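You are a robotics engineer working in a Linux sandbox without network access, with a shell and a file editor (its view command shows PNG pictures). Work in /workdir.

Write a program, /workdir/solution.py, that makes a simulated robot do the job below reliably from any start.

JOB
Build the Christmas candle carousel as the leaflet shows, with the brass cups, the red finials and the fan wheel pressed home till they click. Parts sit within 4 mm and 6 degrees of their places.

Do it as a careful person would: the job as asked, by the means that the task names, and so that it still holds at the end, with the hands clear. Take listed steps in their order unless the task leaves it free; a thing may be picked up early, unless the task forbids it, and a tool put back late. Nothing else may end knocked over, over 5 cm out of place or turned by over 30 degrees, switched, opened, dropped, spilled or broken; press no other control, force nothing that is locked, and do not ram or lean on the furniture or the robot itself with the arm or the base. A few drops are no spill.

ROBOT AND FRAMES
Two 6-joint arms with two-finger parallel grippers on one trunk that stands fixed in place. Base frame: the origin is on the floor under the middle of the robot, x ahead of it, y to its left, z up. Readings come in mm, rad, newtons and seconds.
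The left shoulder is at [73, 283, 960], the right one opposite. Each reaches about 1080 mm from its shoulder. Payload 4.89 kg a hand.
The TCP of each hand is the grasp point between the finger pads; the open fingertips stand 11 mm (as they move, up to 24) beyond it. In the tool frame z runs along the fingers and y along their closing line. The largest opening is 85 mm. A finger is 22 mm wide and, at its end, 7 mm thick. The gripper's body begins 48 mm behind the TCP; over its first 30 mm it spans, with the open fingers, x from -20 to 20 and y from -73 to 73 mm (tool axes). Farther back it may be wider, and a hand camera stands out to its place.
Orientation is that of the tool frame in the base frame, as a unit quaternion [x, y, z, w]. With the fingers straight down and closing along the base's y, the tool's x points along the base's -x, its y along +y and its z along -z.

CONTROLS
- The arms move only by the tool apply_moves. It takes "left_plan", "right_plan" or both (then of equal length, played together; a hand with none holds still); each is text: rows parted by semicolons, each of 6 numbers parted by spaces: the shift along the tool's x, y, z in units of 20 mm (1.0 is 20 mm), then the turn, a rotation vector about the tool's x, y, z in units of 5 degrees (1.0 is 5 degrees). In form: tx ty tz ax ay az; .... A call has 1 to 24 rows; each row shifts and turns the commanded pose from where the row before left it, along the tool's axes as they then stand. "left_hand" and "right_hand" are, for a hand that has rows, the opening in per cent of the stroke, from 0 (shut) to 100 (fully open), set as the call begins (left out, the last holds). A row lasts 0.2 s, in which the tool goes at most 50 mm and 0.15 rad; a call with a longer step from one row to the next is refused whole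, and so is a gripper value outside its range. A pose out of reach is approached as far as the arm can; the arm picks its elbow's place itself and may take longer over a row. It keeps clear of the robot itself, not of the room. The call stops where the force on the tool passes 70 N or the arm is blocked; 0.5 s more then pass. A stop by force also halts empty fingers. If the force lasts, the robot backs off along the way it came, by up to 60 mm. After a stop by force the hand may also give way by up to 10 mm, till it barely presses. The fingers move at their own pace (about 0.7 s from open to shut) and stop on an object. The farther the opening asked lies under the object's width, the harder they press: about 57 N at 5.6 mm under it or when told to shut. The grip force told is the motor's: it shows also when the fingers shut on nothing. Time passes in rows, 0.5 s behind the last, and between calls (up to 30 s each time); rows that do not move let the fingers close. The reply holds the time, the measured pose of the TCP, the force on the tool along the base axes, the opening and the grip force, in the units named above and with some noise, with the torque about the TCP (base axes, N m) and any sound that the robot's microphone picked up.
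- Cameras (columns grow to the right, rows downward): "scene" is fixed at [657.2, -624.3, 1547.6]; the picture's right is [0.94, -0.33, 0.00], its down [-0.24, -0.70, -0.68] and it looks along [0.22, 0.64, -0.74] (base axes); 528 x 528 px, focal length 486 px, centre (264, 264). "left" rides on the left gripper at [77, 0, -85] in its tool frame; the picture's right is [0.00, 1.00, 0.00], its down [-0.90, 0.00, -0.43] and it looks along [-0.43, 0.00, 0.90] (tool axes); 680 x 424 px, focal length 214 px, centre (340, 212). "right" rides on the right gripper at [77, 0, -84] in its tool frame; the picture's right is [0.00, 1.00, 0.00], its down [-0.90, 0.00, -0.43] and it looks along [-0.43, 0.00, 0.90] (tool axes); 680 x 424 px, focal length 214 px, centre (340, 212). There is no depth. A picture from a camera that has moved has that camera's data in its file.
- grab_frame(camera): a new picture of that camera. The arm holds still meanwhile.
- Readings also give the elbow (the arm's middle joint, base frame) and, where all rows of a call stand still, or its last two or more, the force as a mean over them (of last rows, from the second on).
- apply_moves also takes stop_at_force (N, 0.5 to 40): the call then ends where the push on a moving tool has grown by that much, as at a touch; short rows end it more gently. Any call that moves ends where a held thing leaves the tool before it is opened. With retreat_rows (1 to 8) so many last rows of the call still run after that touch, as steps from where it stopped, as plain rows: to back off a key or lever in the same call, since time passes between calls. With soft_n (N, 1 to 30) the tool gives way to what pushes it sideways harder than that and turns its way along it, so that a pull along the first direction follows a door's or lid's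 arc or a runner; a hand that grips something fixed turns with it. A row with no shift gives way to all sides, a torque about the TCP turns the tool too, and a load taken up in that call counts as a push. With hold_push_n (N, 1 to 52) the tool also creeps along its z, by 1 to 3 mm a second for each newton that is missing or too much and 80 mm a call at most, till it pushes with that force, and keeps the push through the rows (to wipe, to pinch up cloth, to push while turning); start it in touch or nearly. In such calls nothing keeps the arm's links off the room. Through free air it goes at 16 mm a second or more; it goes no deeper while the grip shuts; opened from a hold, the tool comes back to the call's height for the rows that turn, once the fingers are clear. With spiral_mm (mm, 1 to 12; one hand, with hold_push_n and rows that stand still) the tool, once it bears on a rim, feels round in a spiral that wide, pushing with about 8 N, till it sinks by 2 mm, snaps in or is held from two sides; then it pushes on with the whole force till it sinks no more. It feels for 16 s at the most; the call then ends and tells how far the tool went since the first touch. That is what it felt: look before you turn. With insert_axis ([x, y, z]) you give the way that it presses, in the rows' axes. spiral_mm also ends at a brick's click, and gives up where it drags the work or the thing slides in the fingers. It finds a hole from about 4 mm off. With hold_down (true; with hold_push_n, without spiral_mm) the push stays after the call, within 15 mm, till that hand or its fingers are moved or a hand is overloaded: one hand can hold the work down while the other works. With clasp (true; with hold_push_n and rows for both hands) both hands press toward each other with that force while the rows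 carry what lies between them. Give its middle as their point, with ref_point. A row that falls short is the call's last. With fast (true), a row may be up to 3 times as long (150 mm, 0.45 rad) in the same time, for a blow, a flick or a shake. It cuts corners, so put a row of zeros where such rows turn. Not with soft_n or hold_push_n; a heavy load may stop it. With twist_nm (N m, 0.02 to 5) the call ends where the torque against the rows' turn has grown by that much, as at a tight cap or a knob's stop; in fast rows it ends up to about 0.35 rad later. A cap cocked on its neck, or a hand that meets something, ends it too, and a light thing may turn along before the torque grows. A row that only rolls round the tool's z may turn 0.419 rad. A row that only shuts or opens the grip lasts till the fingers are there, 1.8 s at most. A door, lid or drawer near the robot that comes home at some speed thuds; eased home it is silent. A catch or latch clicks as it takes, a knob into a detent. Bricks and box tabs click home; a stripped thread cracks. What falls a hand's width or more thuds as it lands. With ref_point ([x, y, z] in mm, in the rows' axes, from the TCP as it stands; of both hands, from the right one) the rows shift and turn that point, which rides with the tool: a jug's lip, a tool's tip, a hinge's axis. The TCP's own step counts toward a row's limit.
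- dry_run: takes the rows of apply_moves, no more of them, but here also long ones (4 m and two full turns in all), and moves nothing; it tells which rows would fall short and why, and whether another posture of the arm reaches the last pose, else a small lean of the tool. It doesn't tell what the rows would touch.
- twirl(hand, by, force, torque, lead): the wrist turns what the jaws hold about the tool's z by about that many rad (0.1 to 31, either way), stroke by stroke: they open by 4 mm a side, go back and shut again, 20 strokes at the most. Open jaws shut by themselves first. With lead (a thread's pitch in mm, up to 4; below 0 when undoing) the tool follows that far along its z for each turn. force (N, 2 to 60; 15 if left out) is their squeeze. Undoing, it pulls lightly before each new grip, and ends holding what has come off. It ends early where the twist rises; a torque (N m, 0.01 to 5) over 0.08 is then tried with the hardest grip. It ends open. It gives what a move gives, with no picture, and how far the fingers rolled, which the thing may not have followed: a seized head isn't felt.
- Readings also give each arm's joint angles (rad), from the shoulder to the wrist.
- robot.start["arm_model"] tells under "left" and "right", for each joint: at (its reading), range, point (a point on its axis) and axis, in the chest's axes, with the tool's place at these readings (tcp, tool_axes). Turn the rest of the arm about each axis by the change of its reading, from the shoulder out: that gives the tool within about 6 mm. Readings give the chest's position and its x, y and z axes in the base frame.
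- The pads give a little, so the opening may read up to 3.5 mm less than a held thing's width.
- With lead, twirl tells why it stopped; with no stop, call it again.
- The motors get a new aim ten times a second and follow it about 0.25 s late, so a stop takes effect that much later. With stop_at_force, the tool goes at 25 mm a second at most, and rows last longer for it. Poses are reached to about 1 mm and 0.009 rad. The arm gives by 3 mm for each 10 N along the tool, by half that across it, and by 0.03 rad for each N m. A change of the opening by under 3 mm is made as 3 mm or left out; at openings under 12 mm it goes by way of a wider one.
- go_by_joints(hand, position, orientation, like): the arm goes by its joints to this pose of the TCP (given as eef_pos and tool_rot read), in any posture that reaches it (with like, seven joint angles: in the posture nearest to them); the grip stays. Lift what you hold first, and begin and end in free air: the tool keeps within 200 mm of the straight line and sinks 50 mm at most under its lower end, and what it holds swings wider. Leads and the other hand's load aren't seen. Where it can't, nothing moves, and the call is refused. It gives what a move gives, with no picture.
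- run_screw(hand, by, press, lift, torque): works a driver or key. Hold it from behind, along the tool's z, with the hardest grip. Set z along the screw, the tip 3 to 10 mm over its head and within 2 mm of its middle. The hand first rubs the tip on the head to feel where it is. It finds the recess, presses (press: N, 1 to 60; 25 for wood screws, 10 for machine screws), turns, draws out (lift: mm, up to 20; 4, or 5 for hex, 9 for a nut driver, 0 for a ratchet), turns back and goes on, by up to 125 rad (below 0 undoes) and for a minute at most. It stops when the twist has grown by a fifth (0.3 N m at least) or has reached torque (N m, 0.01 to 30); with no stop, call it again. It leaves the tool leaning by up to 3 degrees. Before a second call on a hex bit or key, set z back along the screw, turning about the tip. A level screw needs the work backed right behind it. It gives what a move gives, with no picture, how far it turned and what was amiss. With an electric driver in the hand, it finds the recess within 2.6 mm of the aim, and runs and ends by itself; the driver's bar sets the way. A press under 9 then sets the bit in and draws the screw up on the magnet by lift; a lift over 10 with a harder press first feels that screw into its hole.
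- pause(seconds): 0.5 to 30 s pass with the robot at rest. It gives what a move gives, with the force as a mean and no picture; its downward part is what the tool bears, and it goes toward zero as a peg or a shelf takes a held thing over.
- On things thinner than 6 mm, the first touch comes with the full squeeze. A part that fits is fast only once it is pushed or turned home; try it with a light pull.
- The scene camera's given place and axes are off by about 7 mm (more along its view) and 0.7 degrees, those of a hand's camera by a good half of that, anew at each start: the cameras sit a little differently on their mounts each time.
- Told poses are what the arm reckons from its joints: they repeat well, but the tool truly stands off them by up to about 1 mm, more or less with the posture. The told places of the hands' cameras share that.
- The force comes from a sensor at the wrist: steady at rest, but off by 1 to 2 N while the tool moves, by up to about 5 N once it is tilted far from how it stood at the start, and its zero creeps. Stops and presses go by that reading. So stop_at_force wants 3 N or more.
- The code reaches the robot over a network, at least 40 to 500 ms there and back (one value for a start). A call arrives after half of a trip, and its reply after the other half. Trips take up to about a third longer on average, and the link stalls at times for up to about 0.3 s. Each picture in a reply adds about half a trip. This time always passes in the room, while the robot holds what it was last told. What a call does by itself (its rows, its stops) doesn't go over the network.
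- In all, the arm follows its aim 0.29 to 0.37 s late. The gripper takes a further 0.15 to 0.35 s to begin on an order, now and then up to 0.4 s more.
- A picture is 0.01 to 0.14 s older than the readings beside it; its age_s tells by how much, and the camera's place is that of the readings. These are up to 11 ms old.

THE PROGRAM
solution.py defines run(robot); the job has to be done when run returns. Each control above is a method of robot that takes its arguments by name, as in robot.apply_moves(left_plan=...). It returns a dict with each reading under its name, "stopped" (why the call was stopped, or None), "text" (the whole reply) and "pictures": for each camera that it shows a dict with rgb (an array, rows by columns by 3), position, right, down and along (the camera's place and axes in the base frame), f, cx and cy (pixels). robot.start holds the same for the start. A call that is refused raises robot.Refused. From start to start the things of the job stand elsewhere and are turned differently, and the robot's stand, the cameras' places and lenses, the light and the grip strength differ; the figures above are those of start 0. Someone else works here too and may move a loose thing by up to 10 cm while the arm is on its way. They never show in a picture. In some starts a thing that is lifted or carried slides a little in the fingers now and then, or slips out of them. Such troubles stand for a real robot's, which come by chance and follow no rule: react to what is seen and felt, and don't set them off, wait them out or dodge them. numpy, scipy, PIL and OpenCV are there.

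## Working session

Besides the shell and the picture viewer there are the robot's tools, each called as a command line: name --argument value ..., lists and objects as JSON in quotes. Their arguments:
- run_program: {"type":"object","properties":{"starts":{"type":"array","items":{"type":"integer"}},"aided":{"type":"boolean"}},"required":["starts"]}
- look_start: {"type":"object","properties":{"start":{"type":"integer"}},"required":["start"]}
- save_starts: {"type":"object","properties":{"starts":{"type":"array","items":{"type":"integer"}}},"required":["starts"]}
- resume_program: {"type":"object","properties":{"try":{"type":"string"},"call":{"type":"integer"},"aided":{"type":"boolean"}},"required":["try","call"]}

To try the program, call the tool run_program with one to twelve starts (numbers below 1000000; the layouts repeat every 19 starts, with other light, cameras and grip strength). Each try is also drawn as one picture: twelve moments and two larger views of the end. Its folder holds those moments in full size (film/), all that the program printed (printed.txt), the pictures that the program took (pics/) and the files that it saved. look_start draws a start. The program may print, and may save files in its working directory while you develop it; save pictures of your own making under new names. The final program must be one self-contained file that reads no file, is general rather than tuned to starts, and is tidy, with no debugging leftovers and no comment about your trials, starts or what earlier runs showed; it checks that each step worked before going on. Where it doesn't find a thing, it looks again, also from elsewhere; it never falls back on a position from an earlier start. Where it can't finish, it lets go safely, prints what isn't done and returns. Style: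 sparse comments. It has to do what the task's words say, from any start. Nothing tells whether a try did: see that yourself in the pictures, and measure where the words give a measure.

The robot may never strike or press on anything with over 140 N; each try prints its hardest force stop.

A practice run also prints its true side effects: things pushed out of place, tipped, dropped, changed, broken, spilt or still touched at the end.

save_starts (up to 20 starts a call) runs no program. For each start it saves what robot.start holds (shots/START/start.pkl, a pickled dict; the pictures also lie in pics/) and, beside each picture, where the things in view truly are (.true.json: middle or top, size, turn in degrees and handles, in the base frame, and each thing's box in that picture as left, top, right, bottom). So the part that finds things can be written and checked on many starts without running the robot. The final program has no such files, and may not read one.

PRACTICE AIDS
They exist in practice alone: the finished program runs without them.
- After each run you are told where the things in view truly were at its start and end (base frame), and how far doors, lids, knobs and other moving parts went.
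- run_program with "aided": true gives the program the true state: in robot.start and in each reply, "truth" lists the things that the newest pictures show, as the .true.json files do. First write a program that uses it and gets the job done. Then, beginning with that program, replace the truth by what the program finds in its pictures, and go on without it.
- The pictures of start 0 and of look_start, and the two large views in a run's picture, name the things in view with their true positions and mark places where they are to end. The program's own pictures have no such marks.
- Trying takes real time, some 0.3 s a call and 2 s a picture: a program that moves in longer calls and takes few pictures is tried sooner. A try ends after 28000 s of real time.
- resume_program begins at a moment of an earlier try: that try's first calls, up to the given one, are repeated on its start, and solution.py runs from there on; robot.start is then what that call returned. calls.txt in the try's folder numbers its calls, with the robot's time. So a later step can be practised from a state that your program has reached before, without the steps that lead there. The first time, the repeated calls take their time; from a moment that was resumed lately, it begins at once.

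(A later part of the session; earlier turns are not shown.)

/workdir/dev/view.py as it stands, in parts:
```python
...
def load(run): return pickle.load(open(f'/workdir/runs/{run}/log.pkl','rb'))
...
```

```bash
cd /workdir; cat dev/vis0.py; cat dev/view.py; cat dev/e5.py
```

```text
from p0_head import *
import pickle
from view import *
np.set_printoptions(precision=2,suppress=True,linewidth=170)
a=25.5*DEG
MOUNT=Pose([77,0,-84],np.c_[[0,1,0],[-np.cos(a),0,-np.sin(a)],[-np.sin(a),0,np.cos(a)]])
S=pickle.load(open('/workdir/dev/grip.pkl','rb'))[0]
def told(p):
    R=np.c_[p['right'],p['down'],p['along']]; u,_,vt=np.linalg.svd(R); return Pose(p['position'],u@vt)
def pr(C,P):
    q=C.into(P); return q[...,:2]/q[...,2:]*213.7+[339.5,211.5]
def calib(ims):
    g=np.median([cv2.cvtColor(i,cv2.COLOR_RGB2GRAY) for i in ims],0).astype(np.float32)
    T=np.linspace(0,1,9); A=S[:,:1]+(S[:,1:]-S[:,:1])*T[None,:,None]; D=np.repeat(S[:,1:]-S[:,:1],9,1); m=np.array([1,-1,1])
    P=np.r_[A,A*m].reshape(-1,3); D=np.r_[D,-D*m].reshape(-1,3)
    cam=lambda x:MOUNT*Pose(x[:3],turn(x[3:6]*DEG))
    samp=lambda im,u:cv2.remap(im,u[...,0].astype(np.float32),u[...,1].astype(np.float32),cv2.INTER_LINEAR,borderMode=cv2.BORDER_REPLICATE)
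    def un(x):
        u=pr(cam(x),P); t=pr(cam(x),P+D*.01)-u; t/=np.linalg.norm(t,axis=1)[:,None]; return u,np.c_[t[:,1],-t[:,0]],t
    gs=cv2.GaussianBlur(np.log(g+20),(0,0),2); best=None
    for x in itertools.product(np.arange(-9,9.1,1.5),np.arange(-9,9.1,1.5),np.arange(-18,18.1,3)):
        x=np.r_[x,0,0,0,0]; u,n,t=un(x); sc=(samp(gs,(u+3*n)[None])-samp(gs,(u-3*n)[None])).sum()
        if best is None or sc>best[0]: best=sc,x
    x=best[1]
    for r in (6,4,2,2):
        u,n,t=un(x); o=np.arange(-r-2,r+2.01,.25)
        p=np.mean([samp(g,u[:,None]+n[:,None]*o[None,:,None]+t[:,None]*k) for k in(-1,0,1)],0)
        d=gaussian_filter1d(p,3,axis=1,order=1)[:,8:-8]; o=o[8:-8]; i=d[:,1:-1].argmax(1)+1; k=np.arange(len(i))
        a,b,c=d[k,i-1],d[k,i],d[k,i+1]; off=o[i]+0.25*np.clip((a-c)/(2*(a-2*b+c)-1e-9),-1,1); q=u+n*off[:,None]; ok=(b>1.5)&(u[:,1]<420)&(u[:,0]>3)&(u[:,0]<676)
        from scipy.optimize import least_squares
        x=least_squares(lambda x:np.r_[(((pr(cam(x),P)-q)*n).sum(1)+x[6])*ok,x[3:6]*0.5],x,loss='cauchy',f_scale=0.4 if r<5 else 1.5).x
    return Pose(x[:3],turn(x[3:6]*DEG)),x
def ortho(im,C,O,U,V,w,h,res):
    a,b=np.meshgrid((np.arange(int(w*res))-w*res/2)/res,(np.arange(int(h*res))-h*res/2)/res)
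    u=pr(C,np.array(O)+a[...,None]*U+b[...,None]*V).astype(np.float32)
    return cv2.remap(im,u[...,0],u[...,1],cv2.INTER_CUBIC)
def ray(C,uv): return unit(C.R@np.r_[(np.array(uv)-[339.5,211.5])/213.7,1])
def onz(C,uv,z):
    d=ray(C,uv); return C.p+d*(z-C.p[2])/d[2]
def tri(obs):
    A=np.zeros((3,3));b=np.zeros(3)
    for C,uv in obs:
        d=ray(C,uv); M=np.eye(3)-np.outer(d,d); A+=M; b+=M@C.p
    X=np.linalg.solve(A,b); return X,[pr(C,X)-uv for C,uv in obs]
def cams(L,open_only=True):
    out={}
    for h in HANDS:
        E=[e for e in L if e['cam']==h]
        if not E: continue
        D,x=calib([e['pic']['rgb'] for e in E if e['last'][h+'_width']>84])
        off=np.median([(told(e['pic'])*MOUNT.inv()).p-e['last'][h+'_eef_pos'] for e in E],0)
        for e in E: e['C']=told(e['pic']).moved(-off)*D; e['T']=(told(e['pic'])*MOUNT.inv()).moved(-off); e['im']=e['pic']['rgb']
def side(e,O,w,h,res,ax=UP,step=5,gain=1.0):
    O=np.array(O,float); U=unit(np.cross(O-e['C'].p,ax)); im=ortho(e['im'],e['C'],O+ax*(h/2-5),U,-ax,w,h,res)
    im=(255*np.clip(im/255.*gain,0,1)**0.75).astype(np.uint8)
    for z in range(0,int(h-5),step):
        y=int((h-5-z)*res); cv2.line(im,(0,y),(10,y),(255,0,255),1); cv2.putText(im,str(z),(12,y+4),0,0.4,(255,0,255),1)
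        for r in range(-int(w/2)//5*5,int(w/2),5): cv2.circle(im,(int((r+w/2)*res),y),1,(0,0,255) if r else (255,0,0),-1)
    return im
import pickle,sys,numpy as np,cv2
def load(run): return pickle.load(open(f'/workdir/runs/{run}/log.pkl','rb'))
def sheet(ims,cols,out):
    h=max(i.shape[0] for i in ims); w=max(i.shape[1] for i in ims)
    rows=(len(ims)+cols-1)//cols
    W=np.zeros((rows*h,cols*w,3),np.uint8)
    for k,i in enumerate(ims): W[k//cols*h:k//cols*h+i.shape[0],k%cols*w:k%cols*w+i.shape[1]]=i
    cv2.imwrite('/workdir/pics/'+out,W[...,::-1])
def crop(im,c,w,h,z):
    M=np.array([[z,0,(w/2-c[0])*z],[0,z,(h/2-c[1])*z]],float)
    return cv2.warpAffine(im,M,(int(w*z),int(h*z)),flags=cv2.INTER_CUBIC)
def lab(im,t):
    im=np.ascontiguousarray(im).copy(); cv2.putText(im,str(t),(4,16),0,0.55,(0,0,0),3); cv2.putText(im,str(t),(4,16),0,0.55,(255,255,0),1); return im
def run(robot):
    x=X(robot); F=open('exp.txt','w'); Z=np.array([0,0,1.])
    def rep(h,tag):
        r=x.last; m=x.meas(h)
        extra={k:v for k,v in r.items() if not k.startswith(('left','right','chest')) and k not in('text','pictures','truth','t','stopped')}
        print(tag,m[0],'F',r[h+'_contact_force'],'w',r[h+'_width'],(r['stopped'] or '')[:70],extra or '',file=F,flush=True)
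    def go(h,p,R=None,**k):
        x.go(h,p,R,quiet=True,**k)
    def resync(h): x.cmd[h]=x.meas(h)
    def pick(h,p,R,g,top=1000):
        go(h,[*x.cmd[h][0][:2],top]); go(h,[p[0],p[1],top],R,grip=g); go(h,p+25*Z); go(h,p,step=12); go(h,p,grip=0,still=3); rep(h,'picked'); go(h,p+25*Z,step=12); go(h,[p[0],p[1],top])
    def place(h,p,R,depth,tag,top=1000,force=8,press=0,g=50,leave=True):
        go(h,[p[0],p[1],top],R); go(h,p+(depth+12)*Z); go(h,p+(depth+3)*Z,step=5); x.shot(h,tag)
        print('--',tag,'want',p,file=F)
        go(h,p-3*Z,step=2,stop_at_force=force); rep(h,' down')
        for k in range(press):
            go(h,x.cmd[h][0]-2*Z,step=2,still=2); rep(h,' press')
            if x.last[h+'_contact_force'][2]>50: break
        if leave:
            m=x.meas(h)[0]; go(h,m+(x.last[h+'_contact_force'][2]*0.3)*Z*(press>0)); rep(h,' eased'); go(h,x.cmd[h][0],grip=g,still=3); go(h,x.cmd[h][0]+30*Z,step=15);x.shot(h,tag+' after'); go(h,[p[0],p[1],top])
    def park(h): go(h,[560,420 if h=='left' else -420,1020],tool())
    A=lambda *a:np.array(a,float); B=A(828,85,0); pol=lambda r,a:A(r*np.cos(np.radians(a)),r*np.sin(np.radians(a)),0)
    for k in range(2):
        go('left',[560+40*k,420-50*k,1020]); x.shot('left'); go('right',[560+40*k,-420+50*k,1020]); x.shot('right')
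    park('left')
    pick('right',A(923,-324,895),tool(0,15),40,960); place('right',B+903*Z,tool(33,15),12,'tt',960); park('right')
    pick('left',A(770,464,777),tool(0,25),55); place('left',B+pol(35,174)+807*Z,tool(-6,25),8,'tree'); park('left')
    pick('right',A(629,-338,778),tool(),55); place('right',B+pol(84,-143)+788*Z,tool(37),10,'cup',press=10)
    pick('right',A(853,-70,778),tool(),55); place('right',B+pol(84,147)+A(0,2.6,788),tool(-3),10,'cup off 2.6',leave=False)
    r=robot.apply_moves(right_plan='0 0 0 0 0 0;0 0 0 0 0 0',hold_push_n=45,spiral_mm=5); x.last=r; rep('right',' spiral'); print(r['text'][:300],file=F); resync('right')
    go('right',x.cmd['right'][0],grip=50,still=3); rep('right','open'); go('right',[*x.cmd['right'][0][:2],1000]); x.shot('right','cups'); park('right')
    pick('left',A(699,388,872),tool(),55); place('left',B+pol(80,92)+872*Z,tool(-88),13,'pillar',top=1080)
    pick('left',A(703,328,872),tool(),55); place('left',B+pol(80,-88)+872*Z,tool(0),13,'pillar',top=1080)
    pick('left',A(666,70,785),tool(0,0,90),55); go('left',[650,230,1000]); go('left',[650,230,785.3],step=25,stop_at_force=5); go('left',x.cmd['left'][0],grip=55,still=3)
    pick('left',A(690,50,767),tool(0,0,90),55); place('left',B+897*Z,tool(2,0,90),46,'bar'); park('left')
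    pick('right',A(759,-157,812),tool(),55); place('right',B+pol(84,-143)+833*Z,tool(37),14,'candle',top=1030); park('right')
    pick('left',A(918,333,782),tool(),70); place('left',B+958*Z,tool(),14,'fan',top=1040,press=10,g=70)
    pick('left',A(640,-5,797),tool(54),40,1060); place('left',B+999*Z,tool(),10,'star',top=1080); park('left')
    x.shot('scene'); x.save()
```

View /workdir/start0/pics/000_scene.png

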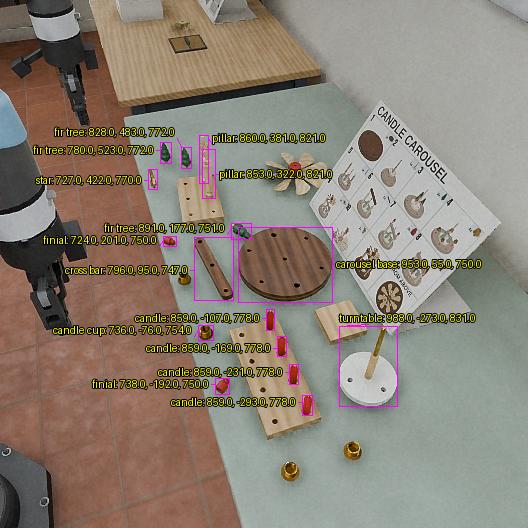

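```bash
cd /workdir; ls pics | head -80; cat kin0.py; head -c 6000 truths.txt
```

```text
a.png
b.png
c.png
leaf0.png
ov0.png
ov12.png
ov18.png
ov6.png
import pickle, numpy as np
np.set_printoptions(precision=2,suppress=True,linewidth=150)
for s in range(19):
    d=pickle.load(open(f'shots/{s}/start.pkl','rb'))
    print(s,d['chest position'],d['left_eef_pos'],d['right_eef_pos'],d['left_tool_rot'],d['right_tool_rot'],'f',[d['pictures'][c]['f'] for c in ('scene','left','right')],d['pictures']['scene']['position'])
    from scipy.spatial.transform import Rotation as R
    for h in ('left','right'):
        Rt=R.from_quat(d[h+'_tool_rot']).as_matrix(); p=d['pictures'][h]
        print('    ',h,Rt.T@(p['position']-d[h+'_eef_pos']),Rt.T@p['right'],Rt.T@p['along'],p['cx'],p['cy'],p['rgb'].shape, d['arm_model'][h]['point'][0])
--- 0
   candle [859.0, -293.0, 778.0] [14.0, 14.0, 68.0] -90.0 0 [744.0, 812.0] 
   candle [859.0, -231.0, 778.0] [14.0, 14.0, 68.0] -90.0 0 [744.0, 812.0] 
   candle [859.0, -169.0, 778.0] [14.0, 14.0, 68.0] -90.0 0 [744.0, 812.0] 
   candle [859.0, -107.0, 778.0] [14.0, 14.0, 68.0] -90.0 0 [744.0, 812.0] 
   candle cup [736.0, -76.0, 754.0] [30.0, 30.0, 29.0] -135.0 0 [740.0, 769.0] 
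   carousel base [953.0, 55.0, 750.0] [210.0, 210.0, 20.0] -92.0 0 [740.0, 760.0] 
   cross bar [796.0, 95.0, 747.0] [190.0, 26.0, 14.0] -84.0 0 [740.0, 754.0] 
   finial [724.0, 201.0, 750.0] [20.0, 20.0, 27.0] -47.0 90 [740.0, 760.0] 
   finial [738.0, -192.0, 750.0] [20.0, 20.0, 27.0] 38.0 90 [740.0, 760.0] 
   fir tree [780.0, 523.0, 772.0] [27.0, 27.0, 65.0] -134.0 0 [740.0, 805.0] 
   fir tree [828.0, 483.0, 772.0] [27.0, 27.0, 65.0] 91.0 0 [740.0, 805.0] 
   fir tree [891.0, 177.0, 751.0] [27.0, 27.0, 65.0] -114.0 101 [729.0, 774.0] 
   pillar [853.0, 322.0, 821.0] [24.0, 24.0, 149.0] -97.0 0 [747.0, 896.0] 
   pillar [860.0, 381.0, 821.0] [24.0, 24.0, 149.0] -97.0 0 [747.0, 896.0] 
   star [727.0, 422.0, 770.0] [40.0, 15.0, 60.0] -84.0 0 [740.0, 800.0] 
   turntable [988.0, -273.0, 831.0] [104.0, 104.0, 182.0] 143.0 0 [740.0, 922.0] 
--- 1
   candle [812.0, -346.0, 778.0] [14.0, 14.0, 68.0] -91.0 0 [744.0, 812.0] 
   candle [813.0, -284.0, 778.0] [14.0, 14.0, 68.0] -91.0 0 [744.0, 812.0] 
   candle [814.0, -222.0, 778.0] [14.0, 14.0, 68.0] -91.0 0 [744.0, 812.0] 
   candle [815.0, -160.0, 778.0] [14.0, 14.0, 68.0] -91.0 0 [744.0, 812.0] 
   candle cup [677.0, -334.0, 754.0] [30.0, 30.0, 29.0] 130.0 0 [740.0, 769.0] 
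   carousel base [894.0, 60.0, 750.0] [210.0, 210.0, 20.0] -95.0 0 [740.0, 760.0] 
   cross bar [736.0, 58.0, 747.0] [190.0, 26.0, 14.0] 89.0 0 [740.0, 754.0] 
   finial [778.0, -96.0, 750.0] [20.0, 20.0, 27.0] -35.0 90 [740.0, 760.0] 
   finial [848.0, 492.0, 750.0] [20.0, 20.0, 27.0] 71.0 90 [740.0, 760.0] 
   fir tree [672.0, 151.0, 772.0] [27.0, 27.0, 65.0] -173.0 0 [740.0, 805.0] 
   fir tree [694.0, 215.0, 772.0] [27.0, 27.0, 65.0] 78.0 0 [740.0, 805.0] 
   fir tree [700.0, 428.0, 772.0] [27.0, 27.0, 65.0] -110.0 0 [740.0, 805.0] 
   pillar [800.0, 292.0, 821.0] [24.0, 24.0, 149.0] -90.0 0 [747.0, 896.0] 
   pillar [800.0, 352.0, 821.0] [24.0, 24.0, 149.0] -90.0 0 [747.0, 896.0] 
   star [682.0, 78.0, 770.0] [40.0, 15.0, 60.0] 147.0 0 [740.0, 800.0] 
   turntable [941.0, -384.0, 831.0] [104.0, 104.0, 182.0] 114.0 0 [740.0, 922.0] 
--- 2
   candle [759.0, -343.0, 778.0] [14.0, 14.0, 68.0] -90.0 0 [744.0, 812.0] 
   candle [759.0, -281.0, 778.0] [14.0, 14.0, 68.0] -90.0 0 [744.0, 812.0] 
   candle [759.0, -219.0, 778.0] [14.0, 14.0, 68.0] -90.0 0 [744.0, 812.0] 
   candle [759.0, -157.0, 778.0] [14.0, 14.0, 68.0] -90.0 0 [744.0, 812.0] 
   candle cup [640.0, -202.0, 754.0] [30.0, 30.0, 29.0] 45.0 0 [740.0, 769.0] 
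   carousel base [854.0, 15.0, 750.0] [210.0, 210.0, 20.0] -104.0 0 [740.0, 760.0] 
   cross bar [692.0, 48.0, 747.0] [190.0, 26.0, 14.0] -94.0 0 [740.0, 754.0] 
   finial [639.0, -49.0, 750.0] [20.0, 20.0, 27.0] 172.0 90 [740.0, 760.0] 
   finial [690.0, 189.0, 750.0] [20.0, 20.0, 27.0] -44.0 90 [740.0, 760.0] 
   fir tree [614.0, 405.0, 772.0] [27.0, 27.0, 65.0] -154.0 0 [740.0, 805.0] 
   fir tree [615.0, 165.0, 772.0] [27.0, 27.0, 65.0] -92.0 0 [740.0, 805.0] 
   fir tree [699.0, 435.0, 772.0] [27.0, 27.0, 65.0] -175.0 0 [740.0, 805.0] 
   pillar [743.0, 315.0, 821.0] [24.0, 24.0, 149.0] -90.0 0 [747.0, 896.0] 
   pillar [743.0, 375.0, 821.0] [24.0, 24.0, 149.0] -90.0 0 [747.0, 896.0] 
   star [622.0, 338.0, 770.0] [40.0, 15.0, 60.0] -162.0 0 [740.0, 800.0] 
   turntable [961.0, -209.0, 837.0] [104.0, 104.0, 182.0] -106.0 0 [746.0, 928.0] 
--- 3
   candle [808.0, -182.0, 778.0] [14.0, 14.0, 68.0] -87.0 0 [744.0, 812.0] 
   candle [811.0, -244.0, 778.0] [14.0, 14.0, 68.0] -87.0 0 [744.0, 812.0] 
   candle [814.0, -306.0, 778.0] [14.0, 14.0, 68.0] -87.0 0 [744.0, 812.0] 
   candle [818.0, -368.0, 778.0] [14.0, 14.0, 68.0] -87.0 0 [744.0, 812.0] 
   candle cup [736.0, -460.0, 754.0] [30.0, 30.0, 29.0] 140.0 0 [740.0, 769.0] 
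   carousel base [892.0, 62.0, 750.0] [210.0, 210.0, 20.0] -80.0 0 [740.0, 760.0] 
   cross bar [719.0, 10.0, 747.0] [190.0, 26.0, 14.0] -86.0 0 [740.0, 754.0] 
   finial [678.0, 193.0, 750.0] [20.0, 20.0, 27.0] 153.0 90 [740.0, 760.0] 
   finial [978.0, 215.0, 750.0] [20.0, 20.0, 27.0] -48.0 90 [740.0, 760.0] 
   fir tree [685.0, 434.0, 772.0] [27.0, 27.0, 65.0] 5.0 0 [740.0, 805.0] 
   fir tree [693.0, 21.0, 772.0] [27.0, 27.0, 65.0] -49.0 0 [740.0, 805.0] 
   fir tree [728.0, 438.0, 772.0] [27.0, 27.0, 65.0] 10.0 0 [740.0, 805.0] 
   pillar [798.0, 364.0, 821.0] [24.0, 24.0, 149.0] -88.0 0 [747.0, 896.0] 
   pillar [800.0, 304.0, 821.0] [24.0, 24.0, 149.0] -88.0 0 [747.0, 896.0] 
   star [803.0, 451.0, 770.0] [40.0, 15.0, 60.0] 117.0 0 [740.0, 800.0] 
   turntable [984.0, -200.0, 837.0] [104.0, 104.0, 182.0] -66.0 0 [746.0, 928.0] 
--- 4
   candle [759.0, -343.0, 778.0] [14.0, 14.0, 68.0] -90.0 0 [744.0, 812.0] 
   candle [759.0, -281.0, 778.0] [14.0, 14.0, 68.0] -90.0 0 [744.0, 812.0] 
   candle [759.0, -219.0, 778.0] [14.0, 14.0, 68.0] -90.0 0 [744.0, 812.0] 
   candle [759.0, -157.0, 778.0] [14.0, 14.0, 68.0] -90.0 0 [744.0, 812.0] 
   candle cup [629.0, -338.0, 754.0] [30.0, 30.0, 29.0] 12.0 0 [740.0, 769.0] 
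   carousel base [828.0, 85.0, 750.0] [210.0, 210.0, 20.0] -88.0 0 [740.0, 760.0] 
   cross bar [690.0, 50.0, 747.0] [190.0, 26.0, 14.0] -90.0 0 [740.0, 754.0] 
   finial [641.0, -192.0, 750.0] [20.0, 20.0, 27.0] -112.0 90 [740.0, 760.0] 
   finial [688.0, 505.0, 750.0] [20.0, 20.0, 27.0] 105.0 90 [740.0, 760.0] 
   fir tree [601.0, 367.0, 772.0] [27.0, 27.0, 65.0] 67.0 0 [740.0, 805.0] 
   fir tree [666.0, 70.0, 772.0] [27.0, 27.0, 65.0] -63.0 0 [740.0, 805.0] 
   fir tree [770.0, 464.0, 772.0] [27.0, 27.0, 65.0] 129.0 0 [740.0, 805.0] 
   pillar [699.0, 388.0, 821.0] [24.0, 24.0, 149.0] -86.0 0 [747.0, 896.0] 
   pillar [703.0, 328.0, 8
```

```bash
cd /workdir; python3 -c "
import pickle,json
s=pickle.load(open('shots/0/start.pkl','rb'))
print(s.keys())
print(json.dumps(s['arm_model'],default=str)[:3000])
print(s['text'][:1500])
"; cat dev/e4.py; cat runs/007_start4/exp.txt | head -90
```

```text
dict_keys(['stopped', 'text', 't', 'left_eef_pos', 'left_tool_rot', 'left_contact_force', 'left_torque', 'left_width', 'left_finger_force', 'left_joint angles', 'left_elbow', 'right_eef_pos', 'right_tool_rot', 'right_contact_force', 'right_torque', 'right_width', 'right_finger_force', 'right_joint angles', 'right_elbow', 'chest position', 'chest axes', 'pictures', 'arm_model'])
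{"left": {"at": [-0.09093, 0.14329, 0.0, 1.68721, 1.83417, 1.57132, -0.09058], "range": [[-2.96706, 2.96706], [-1.65806, 1.95477], [0.0, 0.0], [0.03491, 2.86234], [-1.15192, 4.76475], [-2.96706, 2.96706], [-3.05433, 3.05433]], "point": [[60.0, 420.0, 0.0], [72.5, 282.6, 0.0], [72.5, 282.6, 0.0], [121.1, 418.5, 420.6], [498.4, 452.9, 319.9], [509.9, 326.4, 319.9], [609.8, 335.6, 220.3]], "axis": [[0.0, 0.0, -1.0], [-0.0908, 0.9959, 0.0], [0.0, 0.0, 0.0], [-0.0908, 0.9959, 0.0], [0.0908, -0.9959, 0.0], [0.9959, 0.0908, 0.0035], [-0.0034, -0.0009, 1.0]], "slides": [false, false, false, false, false, false, false], "tcp": [610.3, 335.7, 78.2], "tool_axes": [[-1.0, -0.0002, -0.0034], [-0.0002, 1.0, 0.0009], [0.0034, 0.0009, -1.0]]}, "right": {"at": [0.26093, 0.12846, 0.0, 1.71793, 1.84708, 1.57149, 0.26023], "range": [[-2.96706, 2.96706], [-1.65806, 1.95477], [0.0, 0.0], [0.03491, 2.86234], [-1.15192, 4.76475], [-2.96706, 2.96706], [-3.05433, 3.05433]], "point": [[60.0, -420.0, 0.0], [24.4, -286.7, 0.0], [24.4, -286.7, 0.0], [110.8, -399.2, 421.5], [475.3, -301.9, 314.8], [442.5, -179.2, 314.8], [539.2, -153.4, 214.8]], "axis": [[0.0, 0.0, 1.0], [-0.2579, 0.9662, 0.0], [0.0, 0.0, 0.0], [-0.2579, 0.9662, 0.0], [0.2579, -0.9662, 0.0], [-0.9662, -0.2579, -0.0005], [0.0007, -0.0005, -1.0]], "slides": [false, false, false, false, false, false, false], "tcp": [539.3, -153.5, 72.8], "tool_axes": [[-1.0, -0.0007, -0.0007], [-0.0007, 1.0, -0.0005], [0.0007, -0.0005, -1.0]]}}
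t: 0.0
left_eef_pos: [610.3, 335.7, 1038.1]
left_tool_rot: [0.0, 1.0, 0.001, 0.002]
left_contact_force: [0.0, 0.0, 0.0]
left_torque: [0.0, 0.0, 0.0]
left_width: 85.2
left_finger_force: 0.1
left_joint angles: [-0.091, 0.143, 0.0, 1.688, 1.834, 1.571, -0.091]
left_elbow: [121.0, 419.1, 1381.1]
right_eef_pos: [539.3, -153.5, 1032.8]
right_tool_rot: [0.0, 1.0, 0.0, 0.0]
right_contact_force: [0.0, 0.0, 0.0]
right_torque: [0.0, 0.0, 0.0]
right_width: 85.2
right_finger_force: 0.2
right_joint angles: [0.26, 0.129, 0.0, 1.717, 1.847, 1.571, 0.26]
right_elbow: [111.0, -399.1, 1381.0]
chest position: [-0.1, -0.1, 960.0]
chest axes: [[1.0, 0.0, 0.0], [0.0, 1.0, 0.0], [0.0, 0.0, 1.0]]
def run(robot):
    x=X(robot)
    o={'left':'right','right':'left'}
    def viewer(h):
        s=1 if h=='left' else -1
        R=tool(-55*s,64.5); c=np.array([590,130*s,930.]); x.go(h,c-R@CAMP,R,quiet=True,grip=100)
        return c,R@np.array([-.43,0,.903])
    def park(h): x.go(h,[560,420 if h=='left' else -420,1020],tool(),quiet=True)
    def show(h,p,R,grip,tag,zs,dist=200):
        x.go(h,[p[0],p[1],980],R,grip=grip,quiet=True); x.go(h,np.add(p,[0,0,30]),quiet=True); x.go(h,p,step=15,quiet=True); x.go(h,p,grip=0,still=4)
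        x.go(h,np.add(p,[0,0,30]),step=15,quiet=True); x.shot(h,tag+' held'); x.go(h,[p[0]-20,p[1],max(980,p[2]+100)],quiet=True)
        q=c+d*dist
        x.go(h,[q[0],q[1],max(980,p[2]+100)],quiet=True)
        for z in zs:
            x.go(h,[q[0],q[1],z],quiet=True); x.shot(o[h],tag)
        x.go(h,[p[0]-20,p[1],max(980,p[2]+100)],quiet=True); x.go(h,np.add(p,[0,0,30]),quiet=True); x.go(h,np.add(p,[0,0,.5]),step=10,stop_at_force=8); x.go(h,x.cmd[h][0],grip=grip,still=3,quiet=True); x.go(h,[p[0],p[1],max(980,p[2]+70)],quiet=True)
    for k in range(3):
        x.go('left',[600+40*k,420-50*k,1020],quiet=True); x.shot('left'); x.go('right',[600+40*k,-420+50*k,1020],quiet=True); x.shot('right')
    park('right'); c,d=viewer('left')
    q=c+d*330
    for ro,g in ((55,100),(-35,100),(-35,0),(55,0)):
        x.go('right',[q[0],q[1],850],tool(0,0,ro),grip=g,quiet=True); x.shot('left','grip%d'%ro)
    x.go('right',[q[0],q[1],1000],quiet=True)
    show('right',[923,-324,900],tool(0,15),40,'tt',[1070,1030,960],230)
    show('right',[759,-219,808],tool(0,0),50,'candle',[980,1010])
    show('right',[629,-338,776],tool(0,0),50,'cup',[960,930,900,1000])
    show('right',[641,-192,765],tool(0,0,22),50,'finial',[945,900])
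    park('right'); park('left'); c,d=viewer('right')
    show('left',[699,388,872],tool(0,0,90),50,'pillar',[1050,980])
    show('left',[918.8,332.8,780],tool(0,0),70,'fan',[970,1020,900],240)
    park('left'); park('right')
    x.go('right',[690,0,830],tool(0,0,90),quiet=True,grip=100); x.shot('right','bar')
    x.save()
picked [ 923.  -323.7  895.1] F [-0.8, -0.3, 0.4] w 0.0  
-- tt want [828.  85. 903.]
 down [828.1  85.  899.7] F [-0.5, 0.1, 0.3] w 0.0  
 eased [828.   85.  899.9] F [-0.5, 0.2, 0.1] w 0.0  
picked [770.4 463.4 777.1] F [-0.5, 1.0, 0.2] w 26.5  
-- tree want [793.19  88.66 807.  ]
 down [793.4  88.2 804.4] F [-0.3, 0.6, 0.1] w 26.5  
 eased [793.8  87.2 805.2] F [-0.2, 0.4, 0.0] w 26.5  
picked [ 629.3 -338.1  778.9] F [0.7, -0.3, 0.6] w 20.8  
-- cup want [760.91  34.45 788.  ]
 down [761.6  34.8 790.1] F [0.1, -0.5, 1.3] w 20.5 stopped in row 8 (right hand): the force on the tool changed by as muc {'stopped in row 8 (right hand)': "the force on the tool changed by as much as was asked; the commanded pose now lies on the row's line, as far along as the tool got"}
 press [761.6  34.8 790. ] F [-0.5, -0.9, 4.0] w 20.5  
 press [761.6  34.8 789.9] F [-1.7, -1.9, 8.0] w 20.5  
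 press [761.6  34.8 789.8] F [-2.6, -2.3, 11.8] w 20.5  
 press [761.7  34.8 789.8] F [-3.7, -2.8, 15.6] w 20.5  
 press [761.8  34.8 789.7] F [-4.6, -3.3, 19.3] w 20.5  
 press [761.9  34.8 789.7] F [-5.5, -3.5, 22.8] w 20.5  
 press [761.9  34.8 789.6] F [-4.0, -2.7, 25.7] w 20.5  
 press [761.9  34.7 789.5] F [-4.5, -3.1, 29.2] w 20.5  
 press [762.   34.8 789.3] F [-5.8, -3.5, 32.9] w 20.5  
 press [762.   34.8 788.3] F [-6.6, -4.3, 34.1] w 20.5  {'heard': 'snap'}
 eased [761.5  34.8 796.2] F [0.1, -0.2, -3.9] w 20.5  
picked [852.7 -70.9 778.2] F [0.3, -0.1, 2.5] w 20.8  
-- cup off 2.6 want [757.55 133.35 788.  ]
 down [784.1  76.2 798.4] F [0.3, -0.1, 1.1] w 20.8 stopped in row 5 (right hand): the force on the tool changed by as muc {'stopped in row 5 (right hand)': "the force on the tool changed by as much as was asked; the commanded pose now lies on the row's line, as far along as the tool got"}
 spiral [778.9  79.1 798.2] F [-1.5, -4.0, 8.9] w 20.8  {'the right tool went since the first touch': [-5.0, 2.9, -0.2]}
t: 153.3
left_eef_pos: [560.0, 419.2, 1020.3]
left_tool_rot: [0.001, 1.0, 0.0, 0.0]
left_contact_force: [-1.0, -0.3, -0.2]
left_mean force: [-0.94, -0.43, -0.08]
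left_torque: [0.05, -0.15, 0.0]
left_width: 42.5
left_finger_force: 0.1
left_joint angles: [-0.269, 0.023, 0.0, 1.866, 1.89, 1.571, -0.272
open [778.9  79.  798.2] F [0.0, -0.3, 0.7] w 42.5  
picked [699.5 387.2 872.5] F [-0.7, -0.4, 0.6] w 21.5  
-- pillar want [825.21 164.95 872.  ]
 down [824.8 164.2 872.4] F [-1.5, 0.2, 6.5] w 21.5  
 eased [824.2 163.2 872.6] F [-0.8, 0.5, -0.2] w 21.5  
picked [703.4 326.6 872.6] F [-1.1, 0.1, 0.5] w 21.5  
-- pillar want [830.79   5.05 872.  ]
 down [818.   36.5 885.6] F [-0.8, 0.2, 1.0] w 21.5 stopped in row 5 (left hand): the force on the tool changed by as much {'stopped in row 5 (left hand)': "the force on the tool changed by as much as was asked; the commanded pose now lies on the row's line, as far along as the tool got"}
 eased [816.9  36.2 885.4] F [-1.0, 0.4, 0.0] w 21.5  
picked [663.8  76.9 762.6] F [-7.0, 3.0, 51.7] w 50.8  
picked [691.1  48.3 777.9] F [-0.4, -0.1, -0.6] w 0.0 stopped in row 3 (left hand): the force on the tool passed its limit a {'stops so far': '1, the hardest at 70 N', 'stopped in row 3 (left hand)': 'the force on the tool passed its limit at 70 N (the readings are from after the stop); the commanded pose is now the measured one'}
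-- bar want [828.  85. 897.]
 down [827.9  85.3 894.6] F [-0.9, -0.1, 0.2] w 0.0  {'stops so far': '1, the hardest at 70 N'}
 eased [827.9  85.3 894.7] F [-1.0, 0.0, 0.2] w 0.0  {'stops so far': '1, the hardest at 70 N'}
picked [ 757.  -155.7  806.8] F [-0.1, -0.3, 0.5] w 14.0  {'stops so far': '1, the hardest at 70 N'}
-- candle want [760.91  34.45 833.  ]
 down [758.7  35.8 841.6] F [0.0, -0.5, 1.0] w 14.0 stopped in row 6 (right hand): the force on the tool changed by as muc {'stops so far': '1, the hardest at 70 N', 'stopped in row 6 (right hand)': "the force on the tool changed by as much as was asked; the commanded pose now lies on the row's line, as far along as the tool got"}
 eased [758.7  35.8 841.6] F [-0.2, -0.3, 0.6] w 14.0  {'stops so far': '1, the hardest at 70 N'}
picked [917.9 333.2 784. ] F [-1.0, -0.1, 0.5] w 32.0  {'stops so far': '1, the hardest at 70 N'}
-- fan want [828.  85. 958.]
 down [827.8  84.7 955.4] F [-0.5, 0.4, -0.3] w 32.0  {'stops so far': '1, the hardest at 70 N'}
 press [827.8  84.6 953.4] F [-0.6, 0.2, -0.1] w 32.0  {'stops so far': '1, the hardest at 70 N'}
 press [828.   84.7 951.4] F [-1.0, 0.4, -0.4] w 32.0  {'stops so far': '1, the hardest at 70 N'}
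 press [827.9  84.5 949. ] F [-0.9, -0.3, -0.1] w 32.0  {'stops so far': '1, the hardest at 70 N'}
 press [827.7  84.5 947.6] F [-0.9, 0.2, -0.4] w 32.0  {'stops so far': '1, the hardest at 70 N'}
 press [827.8  84.4 945.2] F [-0.6, 0.0, -0.3] w 32.0  {'stops so far': '1, the hardest at 70 N'}
 press [827.9  84.5 943.1] F [-0.9, 0.2, -0.7] w 32.0  {'stops so far': '1, the hardest at 70 N'}
 press [827.7  84.7 941. ] F [-0.5, 0.0, 0.0] w 32.0  {'stops so far': '1, the hardest at 70 N'}
 press [827.7  84.6 938.8] F [-0.7, 0.3, -0.6] w 32.0  {'stops so far': '1, the hardest at 70 N'}
 press [827.9  84.7 937.8] F [-0.7, 0.0, -0.6] w 32.0  {'stops so far': '1, the hardest at 70 N'}
 press [827.9  84.4 935.7] F [-0.8, 0.2, -0.1] w 32.0  {'stops so far': '1, the hardest at 70 N'}
 eased [827.9  84.4 935.7] F [-0.5, 0.5, 0.0] w 32.0  {'stops so far': '1, the hardest at 70 N'}
picked [640.   -4.2 796.8] F [-0.8, -0.2, -0.1] w 6.0  {'stops so far': '1, the hardest at 70 N'}
-- star want [828.  85. 999.]
 down [827.8  84.6 997.2] F [-0.9, 0.0, 0.2] w 6.0  {'stops so far': '1, the hardest at 70 N'}
 eased [827.8  84.8 998.2] F [-0.8, -0.1, -0.1] w 6.0  {'stops so far': '1, the hardest at 70 N'}
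```

View /workdir/pics/leaf0.png

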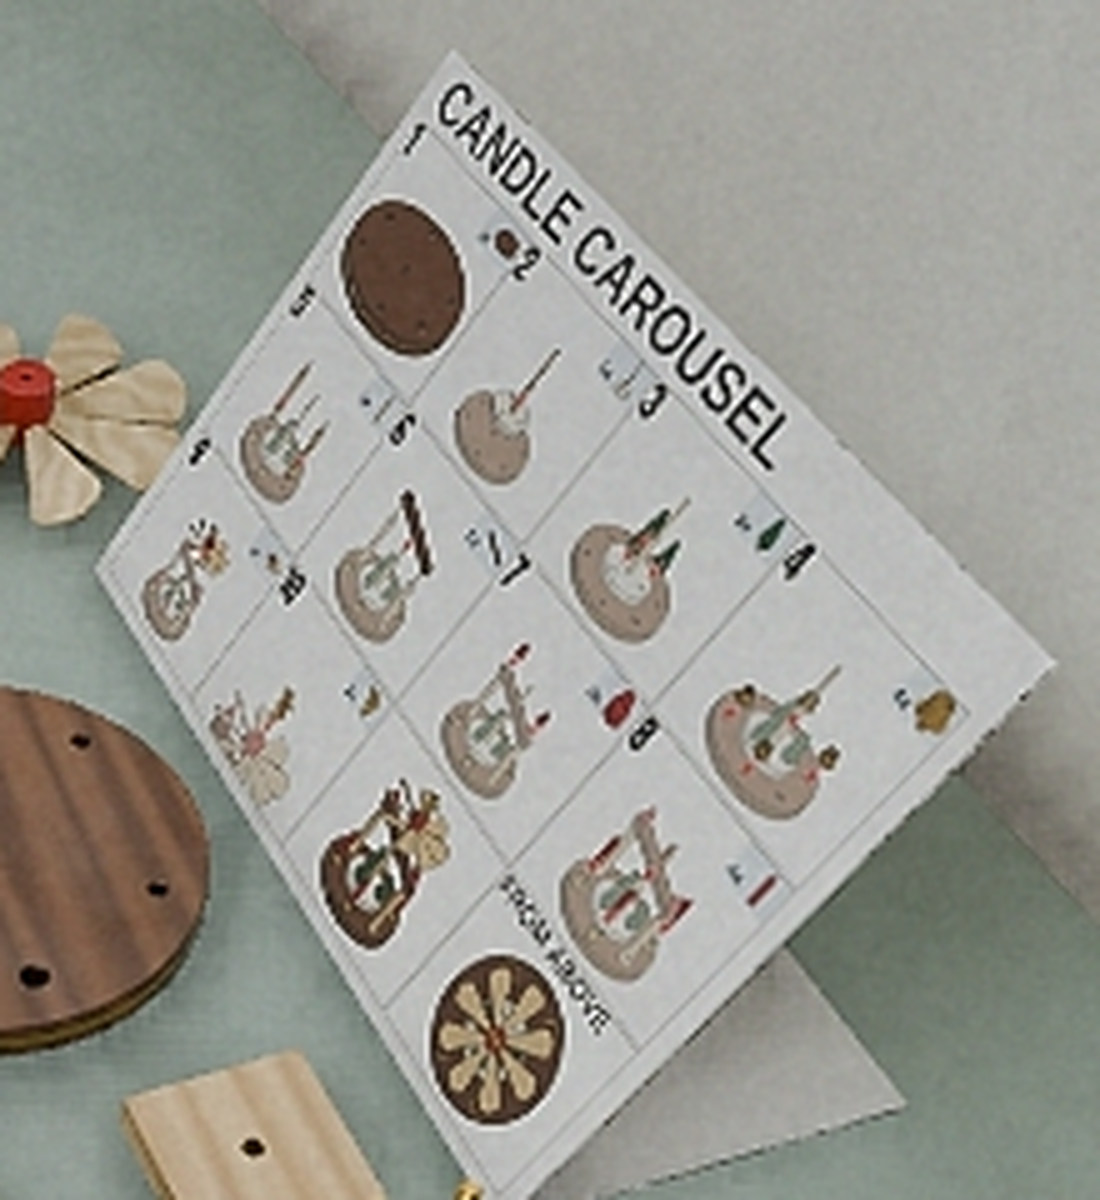

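View /workdir/pics/ov0.png

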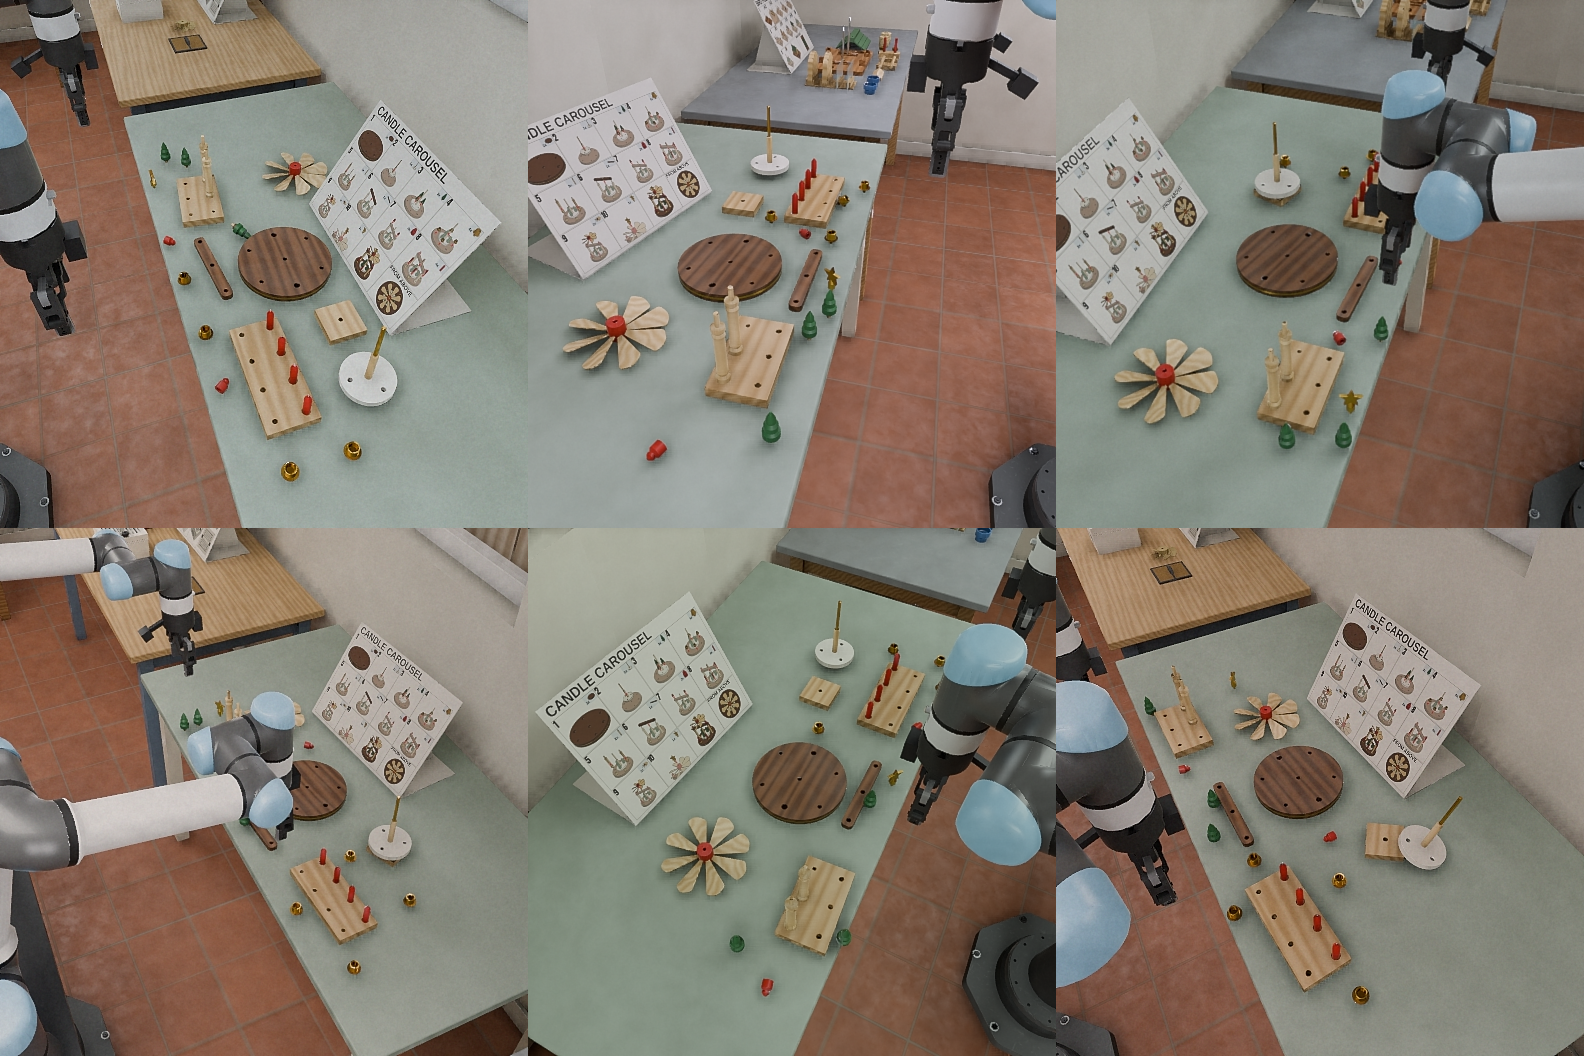

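```bash
cd /workdir; python3 - <<'E'
import re
t=open('truths.txt').read().split('--- ')[1:]
for b in t:
    L=b.strip().split('\n'); out=[]
    for l in L[1:]:
        m=re.match(r'\s*([a-z ]+) \[([^\]]+)\] \[([^\]]+)\] (\S+) (\S+) \[([^\]]+)\]',l)
        n=m[1]; p=[int(float(v)) for v in m[2].split(',')]
        n={'candle':'ca','candle cup':'cup','carousel base':'BASE','cross bar':'bar','finial':'fi','fir tree':'tr','pillar':'pi','star':'st','turntable':'TT'}.get(n,n)
        s=f"{n}({p[0]},{p[1]}"
        if n in('BASE','bar','fi','st') or (m[5] not in('0','90')): s+=f" y{int(float(m[4]))}"
        if m[5] not in('0','90'): s+=f" T{m[5]}"
        if n in('TT',): s+=f" z{m[6].split(',')[0][:3]}"
        if n=='tr' and p[2] not in(772,751): s+=f" z{p[2]}"
        out.append(s+')')
    ca=[o for o in out if o.startswith('ca(')]
    print(L[0],' '.join(ca[:1]+ca[-1:]+[o for o in out if not o.startswith('ca(')]))
E
```

```text
0 ca(859,-293) ca(859,-107) cup(736,-76) BASE(953,55 y-92) bar(796,95 y-84) fi(724,201 y-47) fi(738,-192 y38) tr(780,523) tr(828,483) tr(891,177 y-114 T101) pi(853,322) pi(860,381) st(727,422 y-84) TT(988,-273 z740)
1 ca(812,-346) ca(815,-160) cup(677,-334) BASE(894,60 y-95) bar(736,58 y89) fi(778,-96 y-35) fi(848,492 y71) tr(672,151) tr(694,215) tr(700,428) pi(800,292) pi(800,352) st(682,78 y147) TT(941,-384 z740)
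2 ca(759,-343) ca(759,-157) cup(640,-202) BASE(854,15 y-104) bar(692,48 y-94) fi(639,-49 y172) fi(690,189 y-44) tr(614,405) tr(615,165) tr(699,435) pi(743,315) pi(743,375) st(622,338 y-162) TT(961,-209 z746)
3 ca(808,-182) ca(818,-368) cup(736,-460) BASE(892,62 y-80) bar(719,10 y-86) fi(678,193 y153) fi(978,215 y-48) tr(685,434) tr(693,21) tr(728,438) pi(798,364) pi(800,304) st(803,451 y117) TT(984,-200 z746)
4 ca(759,-343) ca(759,-157) cup(629,-338) BASE(828,85 y-88) bar(690,50 y-90) fi(641,-192 y-112) fi(688,505 y105) tr(601,367) tr(666,70) tr(770,464) pi(699,388) pi(703,328) st(640,-5 y54) TT(923,-324 z740)
5 ca(785,-62) ca(799,-247) cup(804,-325) BASE(926,159 y99) bar(755,146 y-89) fi(701,321 y-15) fi(912,-15 y-178) tr(685,558) tr(695,99) tr(726,186) pi(768,519) pi(769,459) st(921,557 y50) TT(1090,-139 y-124 T18 z720)
6 ca(776,-381) ca(787,-195) cup(875,-181) BASE(930,-31 y-92) bar(770,4 y-99) fi(687,94 y133) fi(840,484 y30) tr(678,367) tr(752,51) tr(821,415) pi(792,303) pi(794,243) st(669,167 y-63) TT(935,-327 y87 T18 z721)
7 ca(759,-243) ca(759,-57) cup(861,-235) BASE(892,168 y-88) bar(721,148 y-90) fi(621,385 y18) fi(749,4 y-108) tr(622,36) tr(697,571) tr(790,527) pi(743,388) pi(750,448) st(623,455 y121) TT(1052,-134 z740)
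8 ca(759,-393) ca(759,-207) cup(751,-134) BASE(889,18 y-91) bar(709,18 y-82) fi(633,284 y118) fi(644,-187 y10) tr(613,368) tr(671,372) tr(797,407) pi(743,265) pi(743,325) st(828,179 y67) TT(886,-416 z740)
9 ca(759,-343) ca(759,-157) cup(819,-166) BASE(877,61 y-112) bar(693,53 y-84) fi(635,-40 y-136) fi(874,-396 y-161) tr(619,200) tr(643,364) tr(790,443) pi(743,315) pi(743,375) st(859,489 y149) TT(881,-291 z740)
10 ca(859,-393) ca(859,-207) cup(744,-377) BASE(960,10 y-98) bar(809,2 y-89) fi(732,246 y-59) fi(744,-238 y3) tr(745,416) tr(782,423 y-10 T101) tr(785,97) pi(843,265) pi(843,325) st(725,154 y-22) TT(1059,-397 z740)
11 ca(834,-77) ca(864,-260) cup(695,-163) BASE(921,96 y-105) bar(672,124 y94) fi(671,391 y-113) fi(842,-400 y73) tr(719,160) tr(730,492) tr(741,238) pi(808,427) pi(811,367) st(744,57 y-92) TT(1061,-140 y90 T18 z725)
12 ca(809,-293) ca(809,-107) cup(700,-298) BASE(935,95 y103) bar(732,44 y122) fi(691,-238 y-13) fi(769,170 y170) tr(666,253) tr(687,345) tr(744,231) pi(793,365) pi(793,425) st(716,546 y71) TT(960,-285 z740)
13 ca(802,-370) ca(803,-184) cup(870,-209) BASE(925,33 y-85) bar(682,18 y-78) fi(768,-9 y41) fi(769,147 y-66) tr(665,367) tr(700,60) tr(739,457) pi(793,315) pi(793,375) st(675,302 y-47) TT(989,-302 y-121 T18 z718)
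14 ca(791,-209) ca(801,-394) cup(895,-363) BASE(843,36 y84) bar(694,-5 y-87) fi(666,-253 y-82) fi(682,169 y98) tr(620,335) tr(622,84) tr(694,122) pi(745,360) pi(750,300) st(630,280 y-88) TT(898,-265 z746)
15 ca(809,-293) ca(809,-107) cup(686,-124) BASE(887,63 y-86) bar(744,138 y-88) fi(733,-46 y164) fi(866,-97 y-172) tr(744,503) tr(782,418 z783) tr(872,521) pi(837,479) pi(838,419) st(708,6 y-33) TT(967,-321 z740)
16 ca(815,-222) ca(815,-36) cup(699,-169) BASE(948,134 y103) bar(786,132 y-89) fi(846,613 y-110) fi(944,-164 y-124) tr(672,540) tr(676,43) tr(677,475) pi(793,415) pi(793,475) st(689,406 y31) TT(968,-65 z746)
17 ca(813,-207) ca(830,-392) cup(723,-216 y-98 T48) BASE(935,-16 y43) bar(750,-8 y-89) fi(685,-54 y-101) fi(707,116 y89) tr(676,192) tr(688,336) tr(839,399) pi(793,265) pi(793,325) st(867,258 y-155) TT(963,-262 z746)
18 ca(809,-393) ca(809,-207) cup(744,-128) BASE(911,-20 y-95) bar(750,0 y-95) fi(652,-340 y-141) fi(694,-5 y76) tr(700,430 y-149 T101) tr(734,97) tr(747,405) pi(760,276) pi(762,336) st(770,151 y160) TT(955,-356 z740)
```

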